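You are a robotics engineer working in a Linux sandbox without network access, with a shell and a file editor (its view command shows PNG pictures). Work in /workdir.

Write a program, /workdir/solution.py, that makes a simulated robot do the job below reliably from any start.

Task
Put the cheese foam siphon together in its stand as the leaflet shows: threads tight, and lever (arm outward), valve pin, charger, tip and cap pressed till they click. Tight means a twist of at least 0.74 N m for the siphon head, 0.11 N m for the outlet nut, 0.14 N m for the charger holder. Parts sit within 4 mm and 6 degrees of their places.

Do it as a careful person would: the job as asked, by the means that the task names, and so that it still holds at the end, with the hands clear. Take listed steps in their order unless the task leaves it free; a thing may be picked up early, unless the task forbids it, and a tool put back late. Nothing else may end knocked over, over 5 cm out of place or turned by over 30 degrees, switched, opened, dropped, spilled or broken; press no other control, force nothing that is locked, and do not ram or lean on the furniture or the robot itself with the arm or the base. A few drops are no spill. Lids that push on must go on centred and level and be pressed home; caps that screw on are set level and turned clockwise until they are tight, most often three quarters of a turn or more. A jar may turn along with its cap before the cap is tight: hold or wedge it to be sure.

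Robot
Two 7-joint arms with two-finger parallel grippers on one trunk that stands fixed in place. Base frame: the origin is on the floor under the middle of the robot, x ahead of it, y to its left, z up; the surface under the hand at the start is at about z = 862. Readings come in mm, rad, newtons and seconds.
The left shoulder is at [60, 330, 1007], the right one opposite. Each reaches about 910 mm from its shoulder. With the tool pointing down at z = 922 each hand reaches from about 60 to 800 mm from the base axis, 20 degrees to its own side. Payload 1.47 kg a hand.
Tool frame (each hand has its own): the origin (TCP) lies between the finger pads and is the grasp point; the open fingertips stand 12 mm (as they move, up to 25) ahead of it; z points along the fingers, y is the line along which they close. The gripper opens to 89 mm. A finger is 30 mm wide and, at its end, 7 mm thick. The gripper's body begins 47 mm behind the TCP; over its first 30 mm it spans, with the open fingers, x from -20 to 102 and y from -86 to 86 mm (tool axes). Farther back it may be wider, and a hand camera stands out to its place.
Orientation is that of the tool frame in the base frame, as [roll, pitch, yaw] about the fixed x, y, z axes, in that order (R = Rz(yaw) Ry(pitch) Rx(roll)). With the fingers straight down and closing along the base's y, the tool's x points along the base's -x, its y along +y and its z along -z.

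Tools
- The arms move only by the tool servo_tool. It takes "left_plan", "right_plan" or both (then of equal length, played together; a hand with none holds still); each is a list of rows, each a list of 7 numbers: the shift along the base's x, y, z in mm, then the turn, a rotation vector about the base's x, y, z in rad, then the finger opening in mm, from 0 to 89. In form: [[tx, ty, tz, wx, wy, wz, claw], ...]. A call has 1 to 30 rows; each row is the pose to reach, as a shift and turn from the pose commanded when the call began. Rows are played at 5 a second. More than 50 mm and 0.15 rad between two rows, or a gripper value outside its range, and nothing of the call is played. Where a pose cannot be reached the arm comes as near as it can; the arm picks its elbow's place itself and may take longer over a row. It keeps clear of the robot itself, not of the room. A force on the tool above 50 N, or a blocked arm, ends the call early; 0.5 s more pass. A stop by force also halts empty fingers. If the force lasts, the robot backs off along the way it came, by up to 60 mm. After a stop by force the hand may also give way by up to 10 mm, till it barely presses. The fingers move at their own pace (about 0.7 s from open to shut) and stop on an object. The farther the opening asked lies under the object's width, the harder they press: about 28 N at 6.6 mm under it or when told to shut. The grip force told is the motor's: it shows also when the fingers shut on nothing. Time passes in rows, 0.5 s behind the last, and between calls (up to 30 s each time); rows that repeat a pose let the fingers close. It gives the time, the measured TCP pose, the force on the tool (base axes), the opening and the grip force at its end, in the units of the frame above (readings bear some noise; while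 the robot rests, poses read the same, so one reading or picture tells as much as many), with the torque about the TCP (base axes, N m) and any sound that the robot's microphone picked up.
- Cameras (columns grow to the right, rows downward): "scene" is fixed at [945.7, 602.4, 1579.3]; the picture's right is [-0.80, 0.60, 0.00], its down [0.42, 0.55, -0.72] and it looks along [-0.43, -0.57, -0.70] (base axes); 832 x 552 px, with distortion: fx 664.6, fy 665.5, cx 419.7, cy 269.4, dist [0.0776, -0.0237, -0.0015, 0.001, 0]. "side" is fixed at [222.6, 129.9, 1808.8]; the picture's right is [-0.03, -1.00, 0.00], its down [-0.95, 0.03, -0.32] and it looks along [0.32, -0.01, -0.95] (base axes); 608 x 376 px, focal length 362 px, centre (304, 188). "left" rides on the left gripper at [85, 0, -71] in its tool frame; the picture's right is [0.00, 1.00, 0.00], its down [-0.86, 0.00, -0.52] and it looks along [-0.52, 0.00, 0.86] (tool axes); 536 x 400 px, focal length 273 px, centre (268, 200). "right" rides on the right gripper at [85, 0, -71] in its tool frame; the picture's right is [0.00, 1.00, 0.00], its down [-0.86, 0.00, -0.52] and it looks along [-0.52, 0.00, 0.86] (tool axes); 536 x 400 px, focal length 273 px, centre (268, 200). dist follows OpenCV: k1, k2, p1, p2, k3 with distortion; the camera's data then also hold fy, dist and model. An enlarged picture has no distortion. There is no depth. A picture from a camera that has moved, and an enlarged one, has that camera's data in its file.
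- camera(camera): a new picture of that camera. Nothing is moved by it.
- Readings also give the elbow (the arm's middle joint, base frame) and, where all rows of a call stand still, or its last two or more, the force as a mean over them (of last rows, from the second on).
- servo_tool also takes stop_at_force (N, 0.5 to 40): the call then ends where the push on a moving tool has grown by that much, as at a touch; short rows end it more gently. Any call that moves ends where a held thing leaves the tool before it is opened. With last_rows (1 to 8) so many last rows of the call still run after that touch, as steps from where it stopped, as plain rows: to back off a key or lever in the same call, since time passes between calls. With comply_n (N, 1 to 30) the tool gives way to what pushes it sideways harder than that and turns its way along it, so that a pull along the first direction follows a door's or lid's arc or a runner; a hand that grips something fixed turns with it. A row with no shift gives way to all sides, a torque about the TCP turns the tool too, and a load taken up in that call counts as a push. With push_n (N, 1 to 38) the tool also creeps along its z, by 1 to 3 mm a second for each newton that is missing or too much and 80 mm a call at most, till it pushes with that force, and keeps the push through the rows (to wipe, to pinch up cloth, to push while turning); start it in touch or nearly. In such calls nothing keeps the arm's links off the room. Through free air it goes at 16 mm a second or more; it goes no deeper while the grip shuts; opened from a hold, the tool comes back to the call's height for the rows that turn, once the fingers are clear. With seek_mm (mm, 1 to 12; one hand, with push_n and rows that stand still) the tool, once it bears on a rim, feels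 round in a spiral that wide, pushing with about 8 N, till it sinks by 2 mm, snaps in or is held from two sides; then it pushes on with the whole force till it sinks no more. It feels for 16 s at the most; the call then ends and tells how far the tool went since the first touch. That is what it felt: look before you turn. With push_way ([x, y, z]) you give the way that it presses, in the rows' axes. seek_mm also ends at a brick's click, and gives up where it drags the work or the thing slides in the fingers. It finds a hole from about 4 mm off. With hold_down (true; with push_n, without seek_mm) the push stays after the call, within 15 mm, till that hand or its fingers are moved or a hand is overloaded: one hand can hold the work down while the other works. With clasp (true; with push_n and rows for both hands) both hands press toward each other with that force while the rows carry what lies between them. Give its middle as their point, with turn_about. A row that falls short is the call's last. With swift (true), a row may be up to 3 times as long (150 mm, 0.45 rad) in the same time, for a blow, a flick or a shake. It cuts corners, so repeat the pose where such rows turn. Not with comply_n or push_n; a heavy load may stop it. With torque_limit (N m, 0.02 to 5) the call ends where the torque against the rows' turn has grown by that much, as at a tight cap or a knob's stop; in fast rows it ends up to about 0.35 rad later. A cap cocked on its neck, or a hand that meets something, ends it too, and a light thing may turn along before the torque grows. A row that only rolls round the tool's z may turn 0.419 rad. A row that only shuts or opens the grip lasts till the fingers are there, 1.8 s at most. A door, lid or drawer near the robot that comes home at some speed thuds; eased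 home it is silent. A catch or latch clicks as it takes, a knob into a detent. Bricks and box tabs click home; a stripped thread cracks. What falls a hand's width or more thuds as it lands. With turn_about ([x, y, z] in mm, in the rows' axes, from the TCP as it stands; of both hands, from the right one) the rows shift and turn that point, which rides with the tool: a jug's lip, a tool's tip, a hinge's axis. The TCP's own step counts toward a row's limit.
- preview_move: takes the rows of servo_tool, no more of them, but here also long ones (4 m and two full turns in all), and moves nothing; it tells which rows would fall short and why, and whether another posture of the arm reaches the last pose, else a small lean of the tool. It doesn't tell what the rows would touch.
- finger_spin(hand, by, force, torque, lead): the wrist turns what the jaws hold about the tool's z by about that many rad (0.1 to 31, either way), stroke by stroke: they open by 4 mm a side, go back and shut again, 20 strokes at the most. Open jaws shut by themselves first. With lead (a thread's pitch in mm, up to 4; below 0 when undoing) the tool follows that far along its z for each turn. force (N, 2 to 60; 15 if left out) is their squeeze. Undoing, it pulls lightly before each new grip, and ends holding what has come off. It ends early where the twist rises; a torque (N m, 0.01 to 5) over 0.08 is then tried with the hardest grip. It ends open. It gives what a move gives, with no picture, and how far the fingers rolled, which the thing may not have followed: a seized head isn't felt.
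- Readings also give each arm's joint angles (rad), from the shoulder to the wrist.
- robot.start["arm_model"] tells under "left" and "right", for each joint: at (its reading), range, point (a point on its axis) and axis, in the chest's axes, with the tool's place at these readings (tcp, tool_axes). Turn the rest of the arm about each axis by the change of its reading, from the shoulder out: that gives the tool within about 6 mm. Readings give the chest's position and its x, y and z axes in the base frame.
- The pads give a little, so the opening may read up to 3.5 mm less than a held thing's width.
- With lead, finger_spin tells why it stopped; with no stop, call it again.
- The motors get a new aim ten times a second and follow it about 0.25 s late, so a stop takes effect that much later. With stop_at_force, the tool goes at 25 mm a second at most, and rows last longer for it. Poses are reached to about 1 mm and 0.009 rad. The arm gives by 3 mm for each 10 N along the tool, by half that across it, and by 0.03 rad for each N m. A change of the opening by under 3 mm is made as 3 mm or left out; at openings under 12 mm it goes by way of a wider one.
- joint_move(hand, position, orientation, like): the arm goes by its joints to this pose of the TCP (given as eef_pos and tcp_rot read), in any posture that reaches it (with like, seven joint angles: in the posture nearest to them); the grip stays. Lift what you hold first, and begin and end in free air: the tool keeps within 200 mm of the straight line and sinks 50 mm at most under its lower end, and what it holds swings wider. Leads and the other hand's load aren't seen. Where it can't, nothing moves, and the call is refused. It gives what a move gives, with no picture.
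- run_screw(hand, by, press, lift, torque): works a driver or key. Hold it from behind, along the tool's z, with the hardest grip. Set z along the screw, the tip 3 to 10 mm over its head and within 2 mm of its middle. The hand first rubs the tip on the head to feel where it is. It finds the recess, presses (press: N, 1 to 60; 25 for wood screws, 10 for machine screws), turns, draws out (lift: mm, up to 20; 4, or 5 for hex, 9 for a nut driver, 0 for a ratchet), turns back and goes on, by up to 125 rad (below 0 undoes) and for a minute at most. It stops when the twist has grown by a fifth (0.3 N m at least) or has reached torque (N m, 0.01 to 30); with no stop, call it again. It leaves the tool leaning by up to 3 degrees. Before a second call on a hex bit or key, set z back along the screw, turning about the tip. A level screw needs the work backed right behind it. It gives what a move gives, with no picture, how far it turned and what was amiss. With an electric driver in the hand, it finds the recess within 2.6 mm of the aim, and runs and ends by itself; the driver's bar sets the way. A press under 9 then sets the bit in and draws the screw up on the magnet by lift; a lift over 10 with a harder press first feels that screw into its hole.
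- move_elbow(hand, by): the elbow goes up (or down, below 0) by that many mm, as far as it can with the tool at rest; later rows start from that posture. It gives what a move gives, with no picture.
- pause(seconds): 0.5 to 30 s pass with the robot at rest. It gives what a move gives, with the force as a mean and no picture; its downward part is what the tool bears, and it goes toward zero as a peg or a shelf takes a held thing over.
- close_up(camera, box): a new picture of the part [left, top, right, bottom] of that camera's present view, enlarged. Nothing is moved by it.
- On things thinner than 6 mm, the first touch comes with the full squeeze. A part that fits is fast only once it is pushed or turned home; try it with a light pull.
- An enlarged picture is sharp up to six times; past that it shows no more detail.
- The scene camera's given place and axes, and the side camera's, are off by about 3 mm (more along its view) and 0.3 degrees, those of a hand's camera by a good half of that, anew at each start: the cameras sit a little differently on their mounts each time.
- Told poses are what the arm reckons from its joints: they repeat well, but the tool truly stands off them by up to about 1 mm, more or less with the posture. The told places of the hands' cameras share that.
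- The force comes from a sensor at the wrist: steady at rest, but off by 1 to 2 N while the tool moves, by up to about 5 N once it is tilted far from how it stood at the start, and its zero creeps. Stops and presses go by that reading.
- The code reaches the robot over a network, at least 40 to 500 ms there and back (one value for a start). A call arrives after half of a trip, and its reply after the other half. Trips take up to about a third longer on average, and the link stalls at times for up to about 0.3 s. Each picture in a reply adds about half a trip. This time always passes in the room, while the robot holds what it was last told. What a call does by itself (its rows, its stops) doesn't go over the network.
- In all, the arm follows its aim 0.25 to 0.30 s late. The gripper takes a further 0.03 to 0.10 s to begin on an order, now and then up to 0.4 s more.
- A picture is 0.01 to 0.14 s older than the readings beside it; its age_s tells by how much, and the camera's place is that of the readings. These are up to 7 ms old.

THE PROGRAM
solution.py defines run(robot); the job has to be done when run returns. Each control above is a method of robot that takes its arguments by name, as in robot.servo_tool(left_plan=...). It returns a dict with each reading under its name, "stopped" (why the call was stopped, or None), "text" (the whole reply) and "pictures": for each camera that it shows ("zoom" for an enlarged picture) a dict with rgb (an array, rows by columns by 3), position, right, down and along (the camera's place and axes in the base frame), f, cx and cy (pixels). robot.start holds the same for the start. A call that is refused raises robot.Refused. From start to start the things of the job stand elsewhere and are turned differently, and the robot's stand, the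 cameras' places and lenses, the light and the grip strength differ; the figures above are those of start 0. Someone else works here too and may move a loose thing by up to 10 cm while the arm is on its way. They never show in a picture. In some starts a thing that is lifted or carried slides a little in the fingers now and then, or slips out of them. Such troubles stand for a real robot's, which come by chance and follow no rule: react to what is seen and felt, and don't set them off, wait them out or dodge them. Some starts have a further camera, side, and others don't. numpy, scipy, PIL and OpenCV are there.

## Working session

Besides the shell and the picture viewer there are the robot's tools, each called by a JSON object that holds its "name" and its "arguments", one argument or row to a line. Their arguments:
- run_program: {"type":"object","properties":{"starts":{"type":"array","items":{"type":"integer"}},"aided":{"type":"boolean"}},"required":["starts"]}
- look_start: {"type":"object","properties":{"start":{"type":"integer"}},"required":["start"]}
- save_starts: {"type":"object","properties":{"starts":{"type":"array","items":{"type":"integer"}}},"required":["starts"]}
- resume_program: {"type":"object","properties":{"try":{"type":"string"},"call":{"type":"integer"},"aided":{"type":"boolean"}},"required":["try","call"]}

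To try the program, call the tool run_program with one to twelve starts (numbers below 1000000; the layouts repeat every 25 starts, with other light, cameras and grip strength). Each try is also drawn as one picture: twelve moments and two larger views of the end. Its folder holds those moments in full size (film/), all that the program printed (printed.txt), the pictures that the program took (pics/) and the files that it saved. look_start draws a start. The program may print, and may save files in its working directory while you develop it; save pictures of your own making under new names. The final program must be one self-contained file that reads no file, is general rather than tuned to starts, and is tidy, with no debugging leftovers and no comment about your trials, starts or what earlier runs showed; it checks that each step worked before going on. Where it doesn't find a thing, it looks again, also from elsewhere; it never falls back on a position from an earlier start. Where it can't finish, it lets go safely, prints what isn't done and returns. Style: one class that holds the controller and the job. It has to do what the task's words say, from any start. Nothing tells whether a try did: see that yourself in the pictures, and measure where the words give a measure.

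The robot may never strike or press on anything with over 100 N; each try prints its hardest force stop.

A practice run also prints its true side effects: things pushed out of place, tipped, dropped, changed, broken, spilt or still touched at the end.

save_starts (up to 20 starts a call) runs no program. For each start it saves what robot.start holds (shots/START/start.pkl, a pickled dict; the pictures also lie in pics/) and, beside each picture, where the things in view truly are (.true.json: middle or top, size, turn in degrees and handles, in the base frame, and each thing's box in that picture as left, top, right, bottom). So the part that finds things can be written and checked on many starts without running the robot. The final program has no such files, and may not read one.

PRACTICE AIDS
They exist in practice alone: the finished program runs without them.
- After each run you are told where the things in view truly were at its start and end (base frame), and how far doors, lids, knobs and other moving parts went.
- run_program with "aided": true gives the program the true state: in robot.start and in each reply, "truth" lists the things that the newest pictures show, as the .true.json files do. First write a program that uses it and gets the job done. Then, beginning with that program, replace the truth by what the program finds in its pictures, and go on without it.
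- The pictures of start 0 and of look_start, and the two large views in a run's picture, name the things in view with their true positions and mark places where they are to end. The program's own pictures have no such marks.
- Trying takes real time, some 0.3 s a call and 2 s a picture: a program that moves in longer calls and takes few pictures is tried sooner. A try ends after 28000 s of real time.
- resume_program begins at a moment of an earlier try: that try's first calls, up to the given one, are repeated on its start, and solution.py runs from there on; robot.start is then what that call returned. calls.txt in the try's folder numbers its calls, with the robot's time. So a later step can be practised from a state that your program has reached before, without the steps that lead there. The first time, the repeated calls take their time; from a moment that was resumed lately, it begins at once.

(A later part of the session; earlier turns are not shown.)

```bash
cd /workdir; cat src/5_*.py
```

```text
    # ------------------------------------------------------------------ finding things

    def tint(self, view, colour):
        """Per pixel: how much it looks like this colour (0 to 1)."""
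        if colour not in view:
            ratio = cv2.GaussianBlur(view["rgb"].astype(np.float32), (0, 0), 0.9) / self.mat_colour[view["camera"]]
            usual, spread = np.float32(COLOURS[colour])
            off = (np.log(ratio + 0.08) @ SHADES.T - usual) / spread
            view[colour] = 1 / (1 + dot(off, off) ** 3)
        return view[colour]

    def ridges(self, view, slack):
        """For eight directions: how clear an edge of that direction is within slack pixels."""
        if ("ridges", slack) not in view:
            slopes = self.slopes(view)
            steep = slopes[..., 0]
            crest = np.clip(3 * steep / cv2.dilate(steep, np.ones((3, 3))) - 2, 0, 1) * steep ** 2 / (steep ** 2 + 2)
            reach = cv2.getStructuringElement(cv2.MORPH_ELLIPSE, (2 * slack + 1,) * 2)
            view["ridges", slack] = np.stack([cv2.blur(cv2.dilate(
                crest * np.clip(2.5 * slopes[..., 1:] @ np.float32(way[:2]) - 1.2, 0, 1), reach), (3, 3))
                for way in heading(circle(8))])
        return view["ridges", slack]

    def sketch(self, name, pose, eye):
        """A few points of a thing as seen from about there: on its edges (with tangents), faces and around it."""
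        middle, reach = self.extent(name)
        way = carry(inverse(pose), eye) - middle
        key = name, tuple(np.round(5 * unit(way))), round(2 * np.log(size(way)))
        if key not in self.cache:
            points, tangents, normals, weights = self.outline(name, pose, eye)
            frames, lengths, _, colours = self.skin(name)
            facing = dot(frames[:, 2], unit(middle + way - frames[:, 0]))
            faces = np.flatnonzero((colours != "") & (facing > 0.35))
            faces = faces[evenly(lengths[faces] * facing[faces], 90)]
            faces = faces[~self.hidden(frames[faces, 0] + 0.3 * frames[faces, 2], middle + way, {name: np.eye(4)})]
            edges, faces = evenly(weights, 60), faces[::1 + len(faces) // 40]
            rays = unit(points[edges] - middle - way)
            aside = unit(np.cross(rays, tangents[edges]))
            around = points[edges] + aside * np.sign(dot(aside, normals[edges]))[:, None] * (2.5 + reach / 20)
            around = around[~self.hidden(around + 2 * reach * rays, middle + way, {name: np.eye(4)})]
            self.cache[key] = points[edges], tangents[edges], frames[faces, 0], colours[faces], around
        return self.cache[key]

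    def likeness(self, view, name, pose, offsets):
        """How well the view's colours suit the thing at the pose, shifted by each of the offsets (0 to 1)."""
        _, _, faces, colours, _ = self.sketch(name, pose, place(view["pose"]))
        pixels = self.project(view, carry(pose, faces) + offsets[:, None])
        return sum((self.sample(self.tint(view, colour), pixels[:, colours == colour]).sum(1)
                    for colour in set(colours)), np.zeros(len(offsets))) / max(len(faces), 1)

    def rests(self, name, odd=False):
        """The ways in which a thing usually lies on a level top, or all the other ways."""
        if name == "leaflet":
            return turn(Z, bearing(axis(self.mat, 0)) + np.arange(-0.36, 0.37, 0.04)) @ turn(Y, LEAFLET_LEAN)
        if name == "lever":
            roll, pitch = grid(circle(12), (-1, -0.5, 0, 0.5, 1)) if odd else ([np.pi / 2, -np.pi / 2], 0.09)
            tilts = turn(Y, pitch) @ turn(X, roll)
        elif odd:
            tilts = turn(Y, np.array([0, 0.12, 0.38, 0.5, 0.62, 1]) * np.pi)
        else:
            tilts = turn(Y, [0 if name in STANDING else np.pi / 2])
        found = []
        for tilt in tilts:
            level = shift(-carry(tilt, self.extent(name)[0])) @ tilt
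            level[2, 3] -= carry(level, self.skin(name)[0][:, 0])[:, 2].min()
            round_about = abs(tilt[2, 2]) > 0.999 and name not in ("head", "lever", "block")
            found += list(turn(Z, circle(1 if round_about else 48 if name == "block" else 24)) @ level)
        return found

    def guesses(self, view, name, near=None, odd=False, off_mat=False):
        """Rough poses of a thing that suit the view, best first; near is a point and a distance."""
        middle, reach = self.extent(name)
        eye, step = place(view["pose"]), np.clip(reach / 8, 2, 5)
        spots = self.mat_spots(step, 130)
        x, y, _ = carry(inverse(self.mat), spots).T
        if near:
            wanted = size((spots - near[0])[:, :2]) < near[1]
        elif name == "leaflet":
            wanted = x > MAT_HALF[0] - 20
        else:
            wanted = ((self.mat_margin(spots) < -8) == off_mat) & (x > -MAT_HALF[0] - 8)
        rests = self.rests(name, odd)
        scale = view["focal"] / (eye[2] - MAT_Z)
        own = np.max([self.tint(view, colour) for colour in set(self.skin(name)[3]) - {""}], 0)
        middles = spots + carry(rests[len(rests) // 2], middle)
        pixels = np.round(self.project(view, middles)).astype(int)
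        wanted &= ((pixels >= 0) & (pixels < own.shape[::-1])).all(1)
        wanted[wanted] = cv2.blur(own, (int(1.2 * min(reach, 70) * scale) | 1,) * 2).T[tuple(pixels[wanted].T)] > 0.1
        wanted[wanted] = ~self.hidden(middles[wanted] + 4 * Z, eye, {n: p for n, p in self.poses.items() if n != name})
        spots, cells = spots[wanted], (x // 90 * 100 + y // 90)[wanted]
        ridges = self.ridges(view, int(np.clip(round(0.6 * step * scale), 1, 8)))
        found = []
        for cell, rest in itertools.product(set(cells), rests):
            centre = spots[cells == cell].mean(0)
            pose, offsets = shift(centre) @ rest, spots[cells == cell] - centre
            colour = self.likeness(view, name, pose, offsets)
            offsets, colour = offsets[colour > 0.3], colour[colour > 0.3]
            if not len(offsets):
                continue
            points, tangents, _, _, around = self.sketch(name, pose, eye)
            alike = self.sample(own, self.project(view, carry(pose, around) + offsets[:, None])).mean(1)
            along = self.project(view, carry(pose, points + tangents)) - self.project(view, carry(pose, points))
            ways = np.round((bearing(along) + np.pi / 2) * 8 / np.pi).astype(int) % 8
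            pixels = np.round(self.project(view, carry(pose, points) + offsets[:, None])).astype(int)
            inside = np.clip(pixels, 0, np.array(ridges.shape[:0:-1]) - 1)
            edges = np.where((pixels == inside).all(-1), ridges[ways, inside[..., 1], inside[..., 0]], 0.2)
            scores = edges.mean(1) * colour * (1 - (0.4 if odd else 0.8) * alike)
            found += [(scores[i], offsets[i], pose) for i in np.argsort(-scores)[:4]]
        found.sort(key=lambda guess: -guess[0])
        return [(score, shift(offset) @ pose) for score, offset, pose in found[:400] if score > 0.08]

    def bunches(self, name, guesses):
        """The guesses sorted by place: for each place its best score and a few clearly different poses."""
        bunches = []
        for score, pose in guesses:
            apart = [size(self.middle(name, pose) - self.middle(name, poses[0])) for _, poses in bunches]
            if min(apart, default=np.inf) > 0.5 * self.extent(name)[1] + 4:
                bunches.append((score, [pose]))
                continue
            poses = bunches[np.argmin(apart)][1]
            if all(size(twist(pose, other)) > 0.4 or size(place(pose) - place(other)) > 9 for other in poses[:12]):
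                poses.append(pose)
        return bunches

    def judge(self, view, name, pose):
        """Fit a loose thing to the view from a rough pose; the sighting's worth counts edges and colours."""
        ray = unit(self.middle(name, pose) - place(view["pose"]))
        tilt = 0.015 if abs(pose[2, 2]) > 0.999 or name == "leaflet" else 0.12
        spread = np.diag([2.5, 2.5, 2.5, tilt, tilt, min(4 / self.extent(name)[1], 0.14)])
        spread[:3, :3] += 3 * np.outer(ray, ray)
        sighting = self.sight(view, {name: pose}, spread)
        colour = self.likeness(view, name, sighting["pose"], np.zeros((1, 3)))[0]
        edges = sighting["score"] / (0.55 if name in FAINT else 0.72) * min(sighting["shown"] / 0.6, 1)
        return dict(sighting, edges=edges, worth=edges * min(colour / 0.7, 1), view=view)

    def settled(self, name, pose, eye):
        """The pose, laid level and onto the mat or table where it is nearly so."""
        up = pose[2, :3]
        rests = [(-0.135, np.sign(up[1]), -0.045)] if name == "lever" else [up * Z, up * (X + Y)]
        for rest in unit(np.array(rests)):
            if rest @ up > 0.988:
                pose = displaced(pose, self.extent(name)[0], np.r_[0, 0, 0, np.cross(pose[:3, :3] @ rest, Z)])
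        points = carry(pose, self.skin(name)[0][:, 0])
        ray = self.middle(name, pose) - eye
        gap = points[:, 2].min() - self.floor(self.middle(name, pose))
        way = Z + 8 * unit(ray)[2] * unit(ray)
        return shift(-gap * way / way[2]) @ pose if gap < 1 + size(ray) / 70 and name != "leaflet" else pose

    def clashes(self, name, pose):
        """Whether a thing at this pose would lie partly inside another one."""
        own = self.balls_at(name, pose)[::3]
        others = [self.balls_at(*thing) for thing in self.poses.items() if thing[0] not in (name, "leaflet")]
        return any(np.mean((size(own[:, None, :3] - balls[:, :3]) < balls[:, 3]).any(1)) > 0.2 for balls in others)

    def note(self, sighting, needed):
        """Keep the pose of a sighted thing if the sighting is worth that much; returns it if so."""
        if sighting["worth"] < needed:
            return None
        name = sighting["name"]
        pose = self.settled(name, sighting["pose"], place(sighting["view"]["pose"]))
        if self.clashes(name, pose):
            return None
        self.poses[name] = pose
        return sighting

    def close_look(self, camera, name, pose):
        return self.shoot(camera, self.middle(name, pose), self.extent(name)[1] + 12)

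    def best_fit(self, view, name, poses):
        best = max((self.judge(view, name, pose) for pose in poses), key=WORTH)
        return max(best, self.judge(view, name, best["pose"]), key=WORTH)

    def find(self, name, views, **where):
        """Search the views for a thing; returns the best sighting of it on enlarged pictures."""
        leads = [(score, view["camera"], poses) for view in views
                 for score, poses in self.bunches(name, self.guesses(view, name, **where))]
        best = {"name": name, "worth": 0.0}
        for _, camera, poses in sorted(leads, key=lambda lead: -lead[0])[:4]:
            if best["worth"] < SURE:
                view = self.close_look(camera, name, poses[0])
                best = max(best, self.best_fit(view, name, poses[:12 if where.get("odd") else 5]), key=WORTH)
        return best

    def look_again(self, hand, name, pose, roam=True):
        """Fit a thing anew from where the hand is, there or (if it may roam) near by; returns the sighting or None."""
        view = self.close_look(hand, name, pose)
        best = self.best_fit(view, name, [pose])
        best["worth"] = max(best["worth"], best["edges"] - 0.15)
        if best["worth"] < SURE and name in PARTS[1:]:
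            guesses = self.guesses(view, name, (self.middle(name, pose), 14), odd=True)
            for _, poses in self.bunches(name, guesses)[:2]:
                best = max(best, self.best_fit(view, name, poses[:12]), key=WORTH)
        if best["worth"] < LIKELY and roam:
            best = self.find(name, [self.scan(hand)], near=(place(pose), 160))
        return self.note(best, LIKELY)

    def examine(self, name, pose):
        """Look from near at what may be the thing; tells whether it is."""
        point = self.middle(name, pose)
        hand = min(self.free_hands(), key=lambda hand: size(self.shoulder[hand] - point))
        self.park(OTHER[hand])
        return self.overlook(hand, point, 200 + 1.5 * self.extent(name)[1]) and self.look_again(hand, name, pose, False)

    def free_hands(self):
        return [hand for hand in HANDS if not self.held[hand]]

    def survey(self, along, across, height):
        """Views of the mat by the free hands from these places."""
        views = []
        for hand in self.free_hands()[:2 if across else 1]:
            point = carry(self.mat, np.array([along, across * np.sign(self.shoulder[hand][1]), 0]))
            if not views and size((place(self.tool(OTHER[hand])) - point)[:2]) < 250:
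                self.park(OTHER[hand])
            if self.overlook(hand, point, height):
                views.append(self.scan(hand))
        return views

    def hunt(self, names):
        """Look over the mat from one place after another till these things are found; tells whether they are."""
        for name in names:
            self.poses.pop(name, None)
        decoys = {name: [] for name in names}
        for overlook in OVERLOOKS:
            views, doubts = self.survey(*overlook), []
            for name in names:
                if name not in self.poses:
                    doubts.append(self.find(name, views))
                    self.note(doubts[-1], SURE if len(names) > 1 else np.inf)
            for odd, off_mat in itertools.product((False, True), repeat=2):
                doubts += [self.find(name, views, odd=odd, off_mat=off_mat) for name in names
                           if name in PARTS[1:] and name not in self.poses
                           and 0 < odd + off_mat < 2 + (overlook != OVERLOOKS[0])
                           and max(doubt["worth"] for doubt in doubts if doubt["name"] == name) < 1]
            for doubt in sorted(doubts, key=WORTH, reverse=True):
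                name = doubt["name"]
                if name in self.poses or doubt["worth"] < LIKELY / 2:
                    continue
                spot = self.middle(name, doubt["pose"])
                if sum(size(spot - decoy) < 20 for decoy in decoys[name]) < 2 and not self.examine(name, doubt["pose"]):
                    decoys[name].append(spot)
            if all(name in self.poses for name in names):
                return True
        return False

    def locate(self, name):
        return name in self.poses or self.hunt([name])

    def find_leaflet(self):
        """Find the leaflet behind the mat, so as to keep clear of it."""
        point = carry(self.mat, np.array([MAT_HALF[0] + 110, 0, 110]))
        aside, elevation, roll = grid((-0.3, -0.15, 0, 0.15, 0.3), (0.6, 0.75, 0.9), (0, np.pi))
        for hand in HANDS:
            tools = self.aim(hand, point, bearing(-axis(self.mat, 0)) + aside, elevation, 450, roll, 0.15 + 0 * roll)
            self.park(OTHER[hand])
            if (self.reach(hand, tools, 3 * abs(aside), room=20) is not None
                    and self.note(self.find("leaflet", [self.scan(hand)]), LIKELY)):
                return

    def calibrate(self, hand):
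        """See the stand with the hand turned in several ways, to learn how the camera sits on its mount."""
        azimuth, elevation, roll = grid(circle(12), (0.9, 1.15, 1.4), circle(12))
        rows, values, tools = [np.c_[np.eye(3) / 4, np.zeros((3, 3))], 2 * np.eye(6)[5:]], [np.zeros(3), [2 * MAT_Z]], []
        for _ in range(4):
            choices = self.aim(hand, self.middle("stand"), azimuth, elevation, 215, roll, 0.12 + 0 * roll)
            alike = sum((np.exp(np.sum(choices[:, :3, :3] * tool[:3, :3], (1, 2)) - 1) for tool in tools), 0 * roll)
            before = place(self.poses["stand"])
            sighting = (self.reach(hand, choices, alike, room=20) is not None
                        and self.look_again(hand, "stand", self.poses["stand"]))
            if not sighting:
                break
            if tools and size(place(self.poses["stand"]) - before) > 15:
                return self.calibrate(hand)
            tools.append(self.tool(hand))
            rows.append(np.c_[-tools[-1][:3, :3], np.eye(3)])
            values.append(place(sighting["pose"]))
        if tools:
            solution = np.linalg.lstsq(np.vstack(rows), np.concatenate(values), rcond=None)[0]
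            self.mount_error[hand] = self.mount_error[hand] + solution[:3]
            self.poses["stand"] = shift(solution[3:])
        return len(tools) > 2
```

```bash
cd /workdir; cat src/6_*.py src/7_*.py
```

```text
    # ------------------------------------------------------------------ taking and setting down

    def grips(self, name, pose):
        """The ways to take a thing that has this pose: tool poses, widths, costs, and kinds (below 0: can't set it in)."""
        found = []
        pitch, side, share, spin = grid(np.arange(-7, 8), np.arange(-2, 3), (1, 0.6), circle(36))
        lean = pitch * np.pi / 12
        for handle, (height, width, deepest, aside, bare) in enumerate(HANDLES[name]):
            shaft = pose @ shift(height * Z)
            if bare is None:
                shaft = shaft @ turn(Z, bearing(shaft[2])) @ turn(X, np.pi / 2)
            elif name == "lever":
                shaft = pose @ shift(ARM_END) @ turn(Y, ARM_SLANT) @ shift(height * Z)
            level = 0 if abs(shaft[2, 2]) > 0.95 else bearing(shaft[2])
            offset = np.choose(side + 2, (-12.5, -aside, 0, aside, 12.5))
            frames = shaft @ turn(Z, level + spin) @ turn(Y, lean) @ turn(X, np.pi) @ shift(offset, 0, 0)
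            corners = carry(frames, np.array([(x, y * (width / 2 + 9), 0) for x in (-15.5, 15.5) for y in (-1, 1)]))
            room = (corners[..., 2] - self.floor(corners) - 0.7).min(-1) / np.maximum(-frames[:, 2, 2], 0.01)
            depth = np.minimum(room, deepest) * share
            lowest = height - depth * np.cos(lean) - offset * np.sin(lean) - 16 * abs(np.sin(lean))
            cost = 2 * (1 - depth / deepest) + 0.15 * abs(side) ** 3 + 2 * (bare is None) + np.maximum(2.5 - depth, 0)
            usable = (depth > 1.2) & (frames[:, 2, 2] < 0.01)
            setting = (bare is not None and lowest >= bare) & (abs(side) < 2) & (depth > 0.35 * deepest)
            if name == "bottle":
                usable &= lowest > 124 if handle else abs(pitch) > 3
            elif name in STANDING:
                cost += 1.5 * abs(lean) * abs(pose[2, 2])
            elif bare is None:
                usable &= (abs(pose[2, 2]) < 0.5) & (abs(np.cos(spin)) > 0.85)
                usable &= (name != "lever") | (carry(inverse(pose), place(frames))[:, 0] < 1)
            elif name == "lever":
                usable &= abs(pitch) > 2
                setting &= (side * pitch > 0) & (abs(pitch) > 4) & (abs(np.sin(2 * (level + spin))) < 0.6)
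                cost += 0.5 * abs(abs(pitch) - 6) + (side * pitch <= 0)
            found.append((frames @ shift(0, 0, depth - tip_ahead(width)), width + 0 * cost, np.where(usable, cost, np.inf),
                          np.where(setting, 1, -1) * (75 * handle + 5 * (pitch + 7) + side + 3)))
        return [np.concatenate(column) for column in zip(*found)]

    def seat(self, name):
        parent, spot, angle, _ = SEATS[name]
        return self.poses[parent] @ shift(spot) @ turn(Z, angle)

    def ways_in(self, name, within):
        """Routes that bring a part, held so, down onto its seat, and the options to rate them with."""
        seat = self.seat(name)
        spins = turn(Z, bearing(axis(seat, 0)) + circle(24))
        routes = shift(0, 0, (SEATS[name][3] + 40, 0)) @ (shift(place(seat)) @ spins @ inverse(within))[:, None]
        beneath = [other for other in self.built if size(place(self.poses[other] - seat)[:2]) < 5]
        return routes, {"opening": WIDTHS[name] + 8, "room": 0.5, "ignore": (name, SEATS[name][0], *beneath)}

    def gaps(self, spots, name, pose):
        """How far each spot (rows) is from each ball (columns) of a thing, seen from above, and the balls' heights."""
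        balls = self.balls_at(name, pose)
        return size(spots[:, None, :2] - balls[:, :2]) - balls[:, 3], balls[:, 2] - MAT_Z

    def spans(self, spots):
        """How far the spots are from the nearer and from the farther shoulder."""
        return np.sort([size((spots - self.shoulder[hand])[:, :2]) for hand in HANDS], 0)

    def free_spots(self, name):
        """A few roomy spots for a thing within easy reach, and their costs."""
        if name == "stand":
            return self.site[None], np.zeros(1)
        reach = min(self.extent(name)[1], 45)
        spots = self.mat_spots(15, -55)
        things = [thing for thing in {**self.poses, "siphon": shift(self.site)}.items() if thing[0] != name]
        gaps, heights = (np.hstack(column) for column in zip(*(self.gaps(spots, *thing) for thing in things)))
        near, far = self.spans(spots)
        costs = (4 * np.exp((reach - gaps) / (15 + 0.4 * np.minimum(heights, 140))).max(1)
                 + 20 * (gaps.min(1) < reach + 8) + (np.maximum(far - 600, 0) + abs(np.clip(near, 330, 520) - near)) / 80)
        chosen = []
        for i in np.argsort(costs):
            if len(chosen) < 5 and all(size(spots[i] - spots[chosen]) > 55):
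                chosen.append(i)
        return spots[chosen], costs[chosen]

    def ways_down(self, name, within):
        """Routes that lay a thing, held so, on a free spot of the mat, and the options to rate them with."""
        spots, costs = self.free_spots(name)
        if name != "lever":
            within = within @ turn(Z, bearing(within[1]) + np.array([0.5, -0.5]) * np.pi)
        lying = np.array(self.rests(name)[::24]) @ inverse(within)
        spot, spin, side = grid(range(len(spots)), circle(12), (0, 1))
        tools = shift(spots[spot]) @ turn(Z, spin) @ lying[side]
        return shift(0, 0, (50, 0)) @ tools[:, None], {
            "costs": costs[spot], "opening": WIDTHS[name] + 11, "room": 2, "ignore": (name,)}

    def plan_pick(self, name, onward):
        """The best way to take a loose thing, counting the onward routes: (cost, hand, grip, gap to the fingers)."""
        pose = self.poses[name]
        tools, widths, costs, kinds = self.grips(name, pose)
        allowed = np.isfinite(costs) & ((kinds > 0) | (onward == self.ways_down))
        best, later = (np.inf, None, None, None), {}
        for (gap, room, extra), width, hand in itertools.product(((16, 1.5, 0), (7, 0.5, 1.5), (6, -2.5, 6)),
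                                                                 np.unique(widths), HANDS):
            chosen = np.flatnonzero(allowed & (widths == width) & (costs + extra < best[0]))
            if not len(chosen):
                continue
            routes, opening = tools[chosen, None] @ shift(0, 0, (-55, -20, 0)), min(width + gap, 89)
            for cost, i, _ in self.foresee(hand, routes, (name,), costs=costs[chosen] + extra, opening=opening,
                                           room=room):
                if cost > best[0]:
                    break
                key = hand, kinds[chosen[i]]
                if key not in later:
                    ways, options = onward(name, inverse(tools[chosen[i]]) @ pose)
                    later[key] = self.effort(hand, ways, **options)
                if cost + later[key] < best[0]:
                    best = cost + later[key], hand, chosen[i], gap
        return best

    def pick(self, name, hand, index, gap):
        """Take a loose part by the planned grip; tells whether the hand has it."""
        tools, widths, _, _ = self.grips(name, self.poses[name])
        goal, width = tools[index], widths[index]
        self.park(OTHER[hand])
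        self.nudge(hand, claw=width + gap)
        if self.reach(hand, (goal @ shift(0, 0, (-55, 0)))[None], ignore=(name,), room=-4) is None:
            return False
        for back in (55, 25):
            if not self.look_again(hand, name, self.poses[name]):
                del self.poses[name]
                return False
            tools, _, costs, _ = self.grips(name, self.poses[name])
            if size(place(tools[index] - goal)) > 12 or size(twist(goal, tools[index])) > 0.35 or costs[index] > 99:
                return False
            goal = tools[index]
            self.slide(hand, goal @ shift(0, 0, -min(back - 5, 25)))
        self.slide(hand, goal @ shift(0, 0, -3), pace=5, stop_at_force=6)
        self.slide(hand, goal, pace=1.5, stop_at_force=5)
        if size(place(self.tool(hand) - goal)) < 3:
            self.nudge(hand, claw=SQUASHED.get(name, 0))
        if abs(self.opening(hand) - SQUASHED.get(name, width) + 1) < 3:
            self.held[hand] = name, inverse(self.tool(hand)) @ self.poses.pop(name)
            self.nudge(hand, 60 * unit(2 * Z - axis(goal)), pace=15)
            return self.holds(hand)
        self.nudge(hand, claw=width + gap)
        self.nudge(hand, -55 * axis(goal))
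        return False

    def holds(self, hand):
        """Whether the hand still has its part; a lost part is forgotten."""
        if self.opening(hand) < 3 or self.state[hand + "_grasp_force"] < 1:
            self.held[hand] = None
        return bool(self.held[hand])

    def let_go(self, hand, back=45):
        """Open the fingers a little and draw the hand back."""
        tool, width = self.tool(hand), self.opening(hand)
        if self.held[hand]:
            name, within = self.held[hand]
            self.poses[name], self.held[hand], width = tool @ within, None, max(width, WIDTHS[name])
        self.nudge(hand, claw=width + 11)
        self.nudge(hand, -back * axis(tool), pace=15)

    def put_down(self, hand):
        """Lay what the hand holds on a free spot, turned so that it is easy to take again; tells whether it did."""
        name, within = self.held[hand]
        routes, options = self.ways_down(name, within)
        self.park(OTHER[hand])
        if name == PARTS[len(self.built)] != "stand":
            costs = np.full(len(routes), np.inf)
            for _, index, _ in list({plan[1]: plan for plan in self.rank(hand, routes, **options)}.values())[:16]:
                self.poses[name] = routes[index, -1] @ within
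                costs[index] = min(self.plan_pick(name, self.ways_in)[0], 50)
                del self.poses[name]
                if costs[index] < EASY_PICK / 2:
                    break
            options["costs"] = costs
        index = self.reach(hand, routes, **options)
        if index is None or not self.holds(hand):
            return False
        self.slide(hand, shift(8 * Z) @ routes[index, -1], pace=5, stop_at_force=4)
        self.slide(hand, shift(-3 * Z) @ routes[index, -1], pace=1.5, stop_at_force=3)
        self.let_go(hand)
        self.poses[name] = routes[index, -1] @ within
        return True

    def relay(self, name):
        """Move a loose thing to a free spot; tells whether it did."""
        for _ in range(4):
            if not self.locate(name):
                return False
            cost, hand, index, gap = self.plan_pick(name, self.ways_down)
            if hand is None:
                return False
            if self.pick(name, hand, index, gap) and self.put_down(hand):
                return True
        return False

    def make_room(self, name):
        """Move the nearest loose part away from a thing; tells whether it did."""
        gaps = {other: self.gaps(self.middle(name)[None], other, self.poses[other])[0].min()
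                for other in PARTS[1:] if other in self.poses and other not in (name, *self.built)}
        return any(self.relay(other) for other in sorted(gaps, key=gaps.get)
                   if gaps[other] < self.extent(name)[1] + (70 if other == "bottle" else 25))

    def fetch(self, name):
        """Get a part into a hand, by a grip that can set it in; returns the hand, or None."""
        moves = 0
        for _ in range(9):
            if not self.locate(name):
                return None
            cost, hand, index, gap = self.plan_pick(name, self.ways_in)
            if (moves < 4 and cost > EASY_PICK * (1 + moves)
                    and (self.relay(name) or hand is None and self.make_room(name))):
                moves += 1
                continue
            if hand is None or name not in self.poses:
                return None
            if name == "lever":
                self.face(hand, inverse(self.grips(name, self.poses[name])[0][index]) @ self.poses[name])
            if self.pick(name, hand, index, gap):
                return hand
        return None

    # ------------------------------------------------------------------ setting parts in

    def adjust(self, sightings, priors):
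        """The poses that suit all sightings at once, from priors (name: pose, spread); each view may be a bit off."""
        views = list({id(sighting["view"]) for sighting in sightings})
        count = 6 * len(priors) + 3 * len(views)
        normal, pull = np.eye(count), np.zeros(count)
        for sighting in sightings:
            name, view, seen = sighting["name"], sighting["view"], sighting["pose"]
            pose, spread = priors[name]
            points, pivot = carry(seen, sighting["points"]), self.middle(name, seen)
            levers = self.levers(view, points, sighting["normals"], pivot)
            misses = (sighting["targets"] - dot(self.project(view, points), sighting["normals"])
                      + levers @ np.r_[pivot - self.middle(name, pose), twist(pose, seen)])
            rows = np.zeros((len(points), count))
            rows[:, 6 * list(priors).index(name) + np.arange(6)] = levers @ spread
            rows[:, 6 * len(priors) + 3 * views.index(id(view)) + np.arange(3)] = 0.8 * levers[:, :3]
            normal += rows.T * sighting["weights"] @ rows
            pull += rows.T * sighting["weights"] @ misses
        moves = np.linalg.solve(normal, pull)
        return {name: displaced(pose, self.extent(name)[0], spread @ moves[6 * i:6 * i + 6])
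                for i, (name, (pose, spread)) in enumerate(priors.items())}

    def move_built(self, name, pose):
        """Note that this built part has the pose, and that the others have gone along."""
        change = pose @ inverse(self.poses[name])
        for other in self.built:
            self.poses[other] = change @ self.poses[other]

    def measure(self, name, pose, spread, views):
        """Fit the siphon and a part at about this pose to the views; returns the part's pose and whether each shows."""
        parent = SEATS[name][0]
        priors = {parent: (self.poses[parent], np.diag([2, 2, 1, 0.004, 0.004, 0.06 * (parent == "head")])),
                  name: (pose, spread)}
        scores = []
        for share in (1.0, 0.35):
            built = {other: self.poses[other] for other in (parent, *self.built[-5:]) if other != name}
            self.shown_at(name, pose)
            pairs = [[self.sight(view, group, np.diag([0.6] * 3 + [0] * 3) + share * priors[first][1])
                      for first, group in ((parent, built), (name, {name: pose}))] for view in views]
            scores = [[sighting["score"] for sighting in pair] for pair in pairs]
            poses = self.adjust([sighting for pair in pairs for sighting in pair if sighting["score"] > 0.25], priors)
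            self.move_built(parent, poses[parent])
            pose = poses[name]
        self.shown_at(name, pose)
        return pose, np.sort(scores, 0)[-2:].mean(0) > 0.25

    def shown_at(self, name, pose):
        """Note the pose of a part, in a hand or not."""
        for hand, load in self.held.items():
            if load and load[0] == name:
                self.held[hand] = name, inverse(self.tool(hand)) @ pose
                return
        self.poses[name] = pose

    def observe(self, hand, name, point, radius, earlier):
        """A view of a part and its seat by this hand's camera, from another side than the earlier views; or None."""
        scene = self.scene()
        azimuth, elevation = grid(circle(18), (0.3, 0.55, 0.8))
        sides = 2.5 * sum(np.cos(azimuth - bearing(place(view["pose"]) - point)) ** 4 for view in earlier) + 0 * azimuth
        for i, eye in enumerate(point + 190 * heading(azimuth, elevation)):
            for thing in (name, SEATS[name][0]):
                points = carry(scene[thing], self.sketch(thing, scene[thing], eye)[0])
                points = points[np.argsort(size(points - point))[:30]]
                others = {other: scene[other] for other in (name, *self.built) if other != thing}
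                sides[i] += 3 * np.mean(self.hand_cut(points, eye, self.stance(OTHER[hand]))
                                        | self.hidden(points, eye, others))
            sides[i] += 0.7 * (self.mat_margin(point + (point - eye) * (point[2] - MAT_Z) / (eye[2] - point[2])) < 20)
        side, distance, roll, rise = grid(np.arange(len(sides)), (175, 235), circle(8), (0.05, 0.3))
        tools = self.aim(hand, point, azimuth[side], elevation[side], distance, roll, rise)
        if self.opening(hand) < 80:
            self.nudge(hand, claw=89)
        if self.reach(hand, tools, sides[side] + distance / 100, room=14) is None:
            return None
        return self.shoot(hand, point, radius)

    def gather(self, hand, name, point, radius, views, count):
        """Add so many views by this hand's camera to the views."""
        for _ in range(count):
            view = self.observe(hand, name, point, radius, views)
            views = views + [view] * (view is not None)
        return views

    def offset(self, name, pose):
        """The shift and the turn that would bring a part from this pose onto its seat."""
        seat = self.seat(name)
        rotation = twist(pose, seat) if name == "lever" else np.cross(axis(pose), Z)
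        return place(seat) - place(pose), rotation

    def steer(self, hand, height, **options):
        """Bring the held part to this height over its seat."""
        name, within = self.held[hand]
        pose = self.tool(hand) @ within
        by, rotation = self.offset(name, pose)
        goal = displaced(pose, np.zeros(3), np.r_[by + height * Z, rotation]) @ inverse(within)
        return self.slide(hand, goal, **options)

    def height(self, hand):
        """How far the held part is above its seat."""
        name, within = self.held[hand]
        return -self.offset(name, self.tool(hand) @ within)[0][2]

    def measure_held(self, hand, views):
        """See how the held part sits in the fingers and over its seat; tells whether the siphon and the part show."""
        name, within = self.held[hand]
        squash = inverse(within) @ np.diag([1, self.opening(hand) / WIDTHS[name] if name in SQUASHED else 1, 1, 1]) @ within
        axes = np.kron(np.eye(2), self.tool(hand)[:3, :3])
        for play in (1, 3):
            spread = axes @ np.diag([2.5 * play, 1, 2.5 * play, 0.03, 0.1 * play, 0.03]) @ axes.T
            pose, shown = self.measure(name, self.tool(hand) @ within @ squash, spread, views)
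            self.held[hand] = name, inverse(self.tool(hand)) @ pose @ inverse(squash) if shown[1] else within
            if shown[1]:
                break
        return shown

    def line_up(self, hand):
        """Bring the held part just over its seat, and see to it that it is in line; tells whether it is."""
        name, within = self.held[hand]
        depth = SEATS[name][3]
        by, rotation = self.offset(name, self.scene()[name])
        if size(by[:2]) > 12 or size(rotation) > 0.15:
            routes, options = self.ways_in(name, within)
            self.park(OTHER[hand])
            if self.reach(hand, routes[:1] if name == "lever" else routes, **options) is None or not self.holds(hand):
                return False
        self.steer(hand, depth + 12, pace=6, stop_at_force=5)
        point, radius = place(self.seat(name)) + (depth + 10) * Z, max(WIDTHS[name] / 2 + 18, 34)
        views = self.gather(OTHER[hand], name, point, radius, [self.shoot(hand, point, radius)], 2)
        siphon_shows, part_shows = self.measure_held(hand, views)
        if not siphon_shows:
            self.nudge(hand, 30 * Z)
            self.park(hand)
            self.find_siphon()
        elif part_shows and size(self.offset(name, self.scene()[name])[1]) < 0.15:
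            return not self.steer(hand, depth + 3, pace=4, stop_at_force=5)["stopped"]
        return False

    def lower(self, hand):
        """Ease the held part into its seat; tells whether it went in."""
        name = self.held[hand][0]
        depth = SEATS[name][3]
        end = 3.5 if name in ("sieve", "gasket") else 0
        if not self.steer(hand, max(depth - 7, end), pace=1.2, stop_at_force=4)["stopped"] and depth - 7 > end:
            self.nudge(hand, (end - self.height(hand)) * Z, pace=1.8, stop_at_force=4)
        return self.holds(hand) and self.height(hand) < depth - 2

    def find_siphon(self):
        """Look for the stand anew; what is built has gone along with it."""
        name = "tower" if "bottle" in self.built else "stand"
        built = {part: self.poses.pop(part) for part in self.built}
        moved = shift(place(self.poses.pop(name) - built["stand"]) * (X + Y)) if self.hunt([name]) else np.eye(4)
        self.poses.update({part: moved @ pose for part, pose in built.items()})
        self.site = place(self.poses["stand"])

    def set_in(self, hand):
        """Set the held part into its seat and let it go; tells whether it stays there."""
        name = self.held[hand][0]
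        self.clicks = 0
        for _ in range(4):
            if self.line_up(hand):
                if self.lower(hand):
                    break
                self.nudge(hand, 10 * Z)
            if not self.holds(hand):
                return False
        else:
            self.put_down(hand)
            return False
        if name in CLICKING[1:]:
            self.nudge(hand, -(self.height(hand) + 4) * Z, pace=1, stop_at_force=25)
        self.let_go(hand)
        self.poses[name] = shift(place(self.seat(name))) @ turn(Z, bearing(axis(self.poses[name], 0)))
        self.built.append(name)
        return True

    def sits(self, name):
        """See from two sides whether a built part is in its place: None if it is gone."""
        pose, (middle, reach) = self.poses[name], self.extent(name)
        hand = max(HANDS, key=lambda hand: size(place(self.tool(hand) - pose)))
        self.park(OTHER[hand])
        views = self.gather(hand, name, carry(pose, middle), max(reach + 12, 34), [], 2)
        seen, shown = self.measure(name, pose, np.diag([1, 1, 3, 0.04, 0.04, 0.05]), views)
        by, rotation = self.offset(name, seen)
        self.poses[name] = displaced(seen, np.zeros(3), np.r_[by, rotation])
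        return bool(size(by) < 3.5 and size(rotation) < 0.1) if shown[1] else None
```

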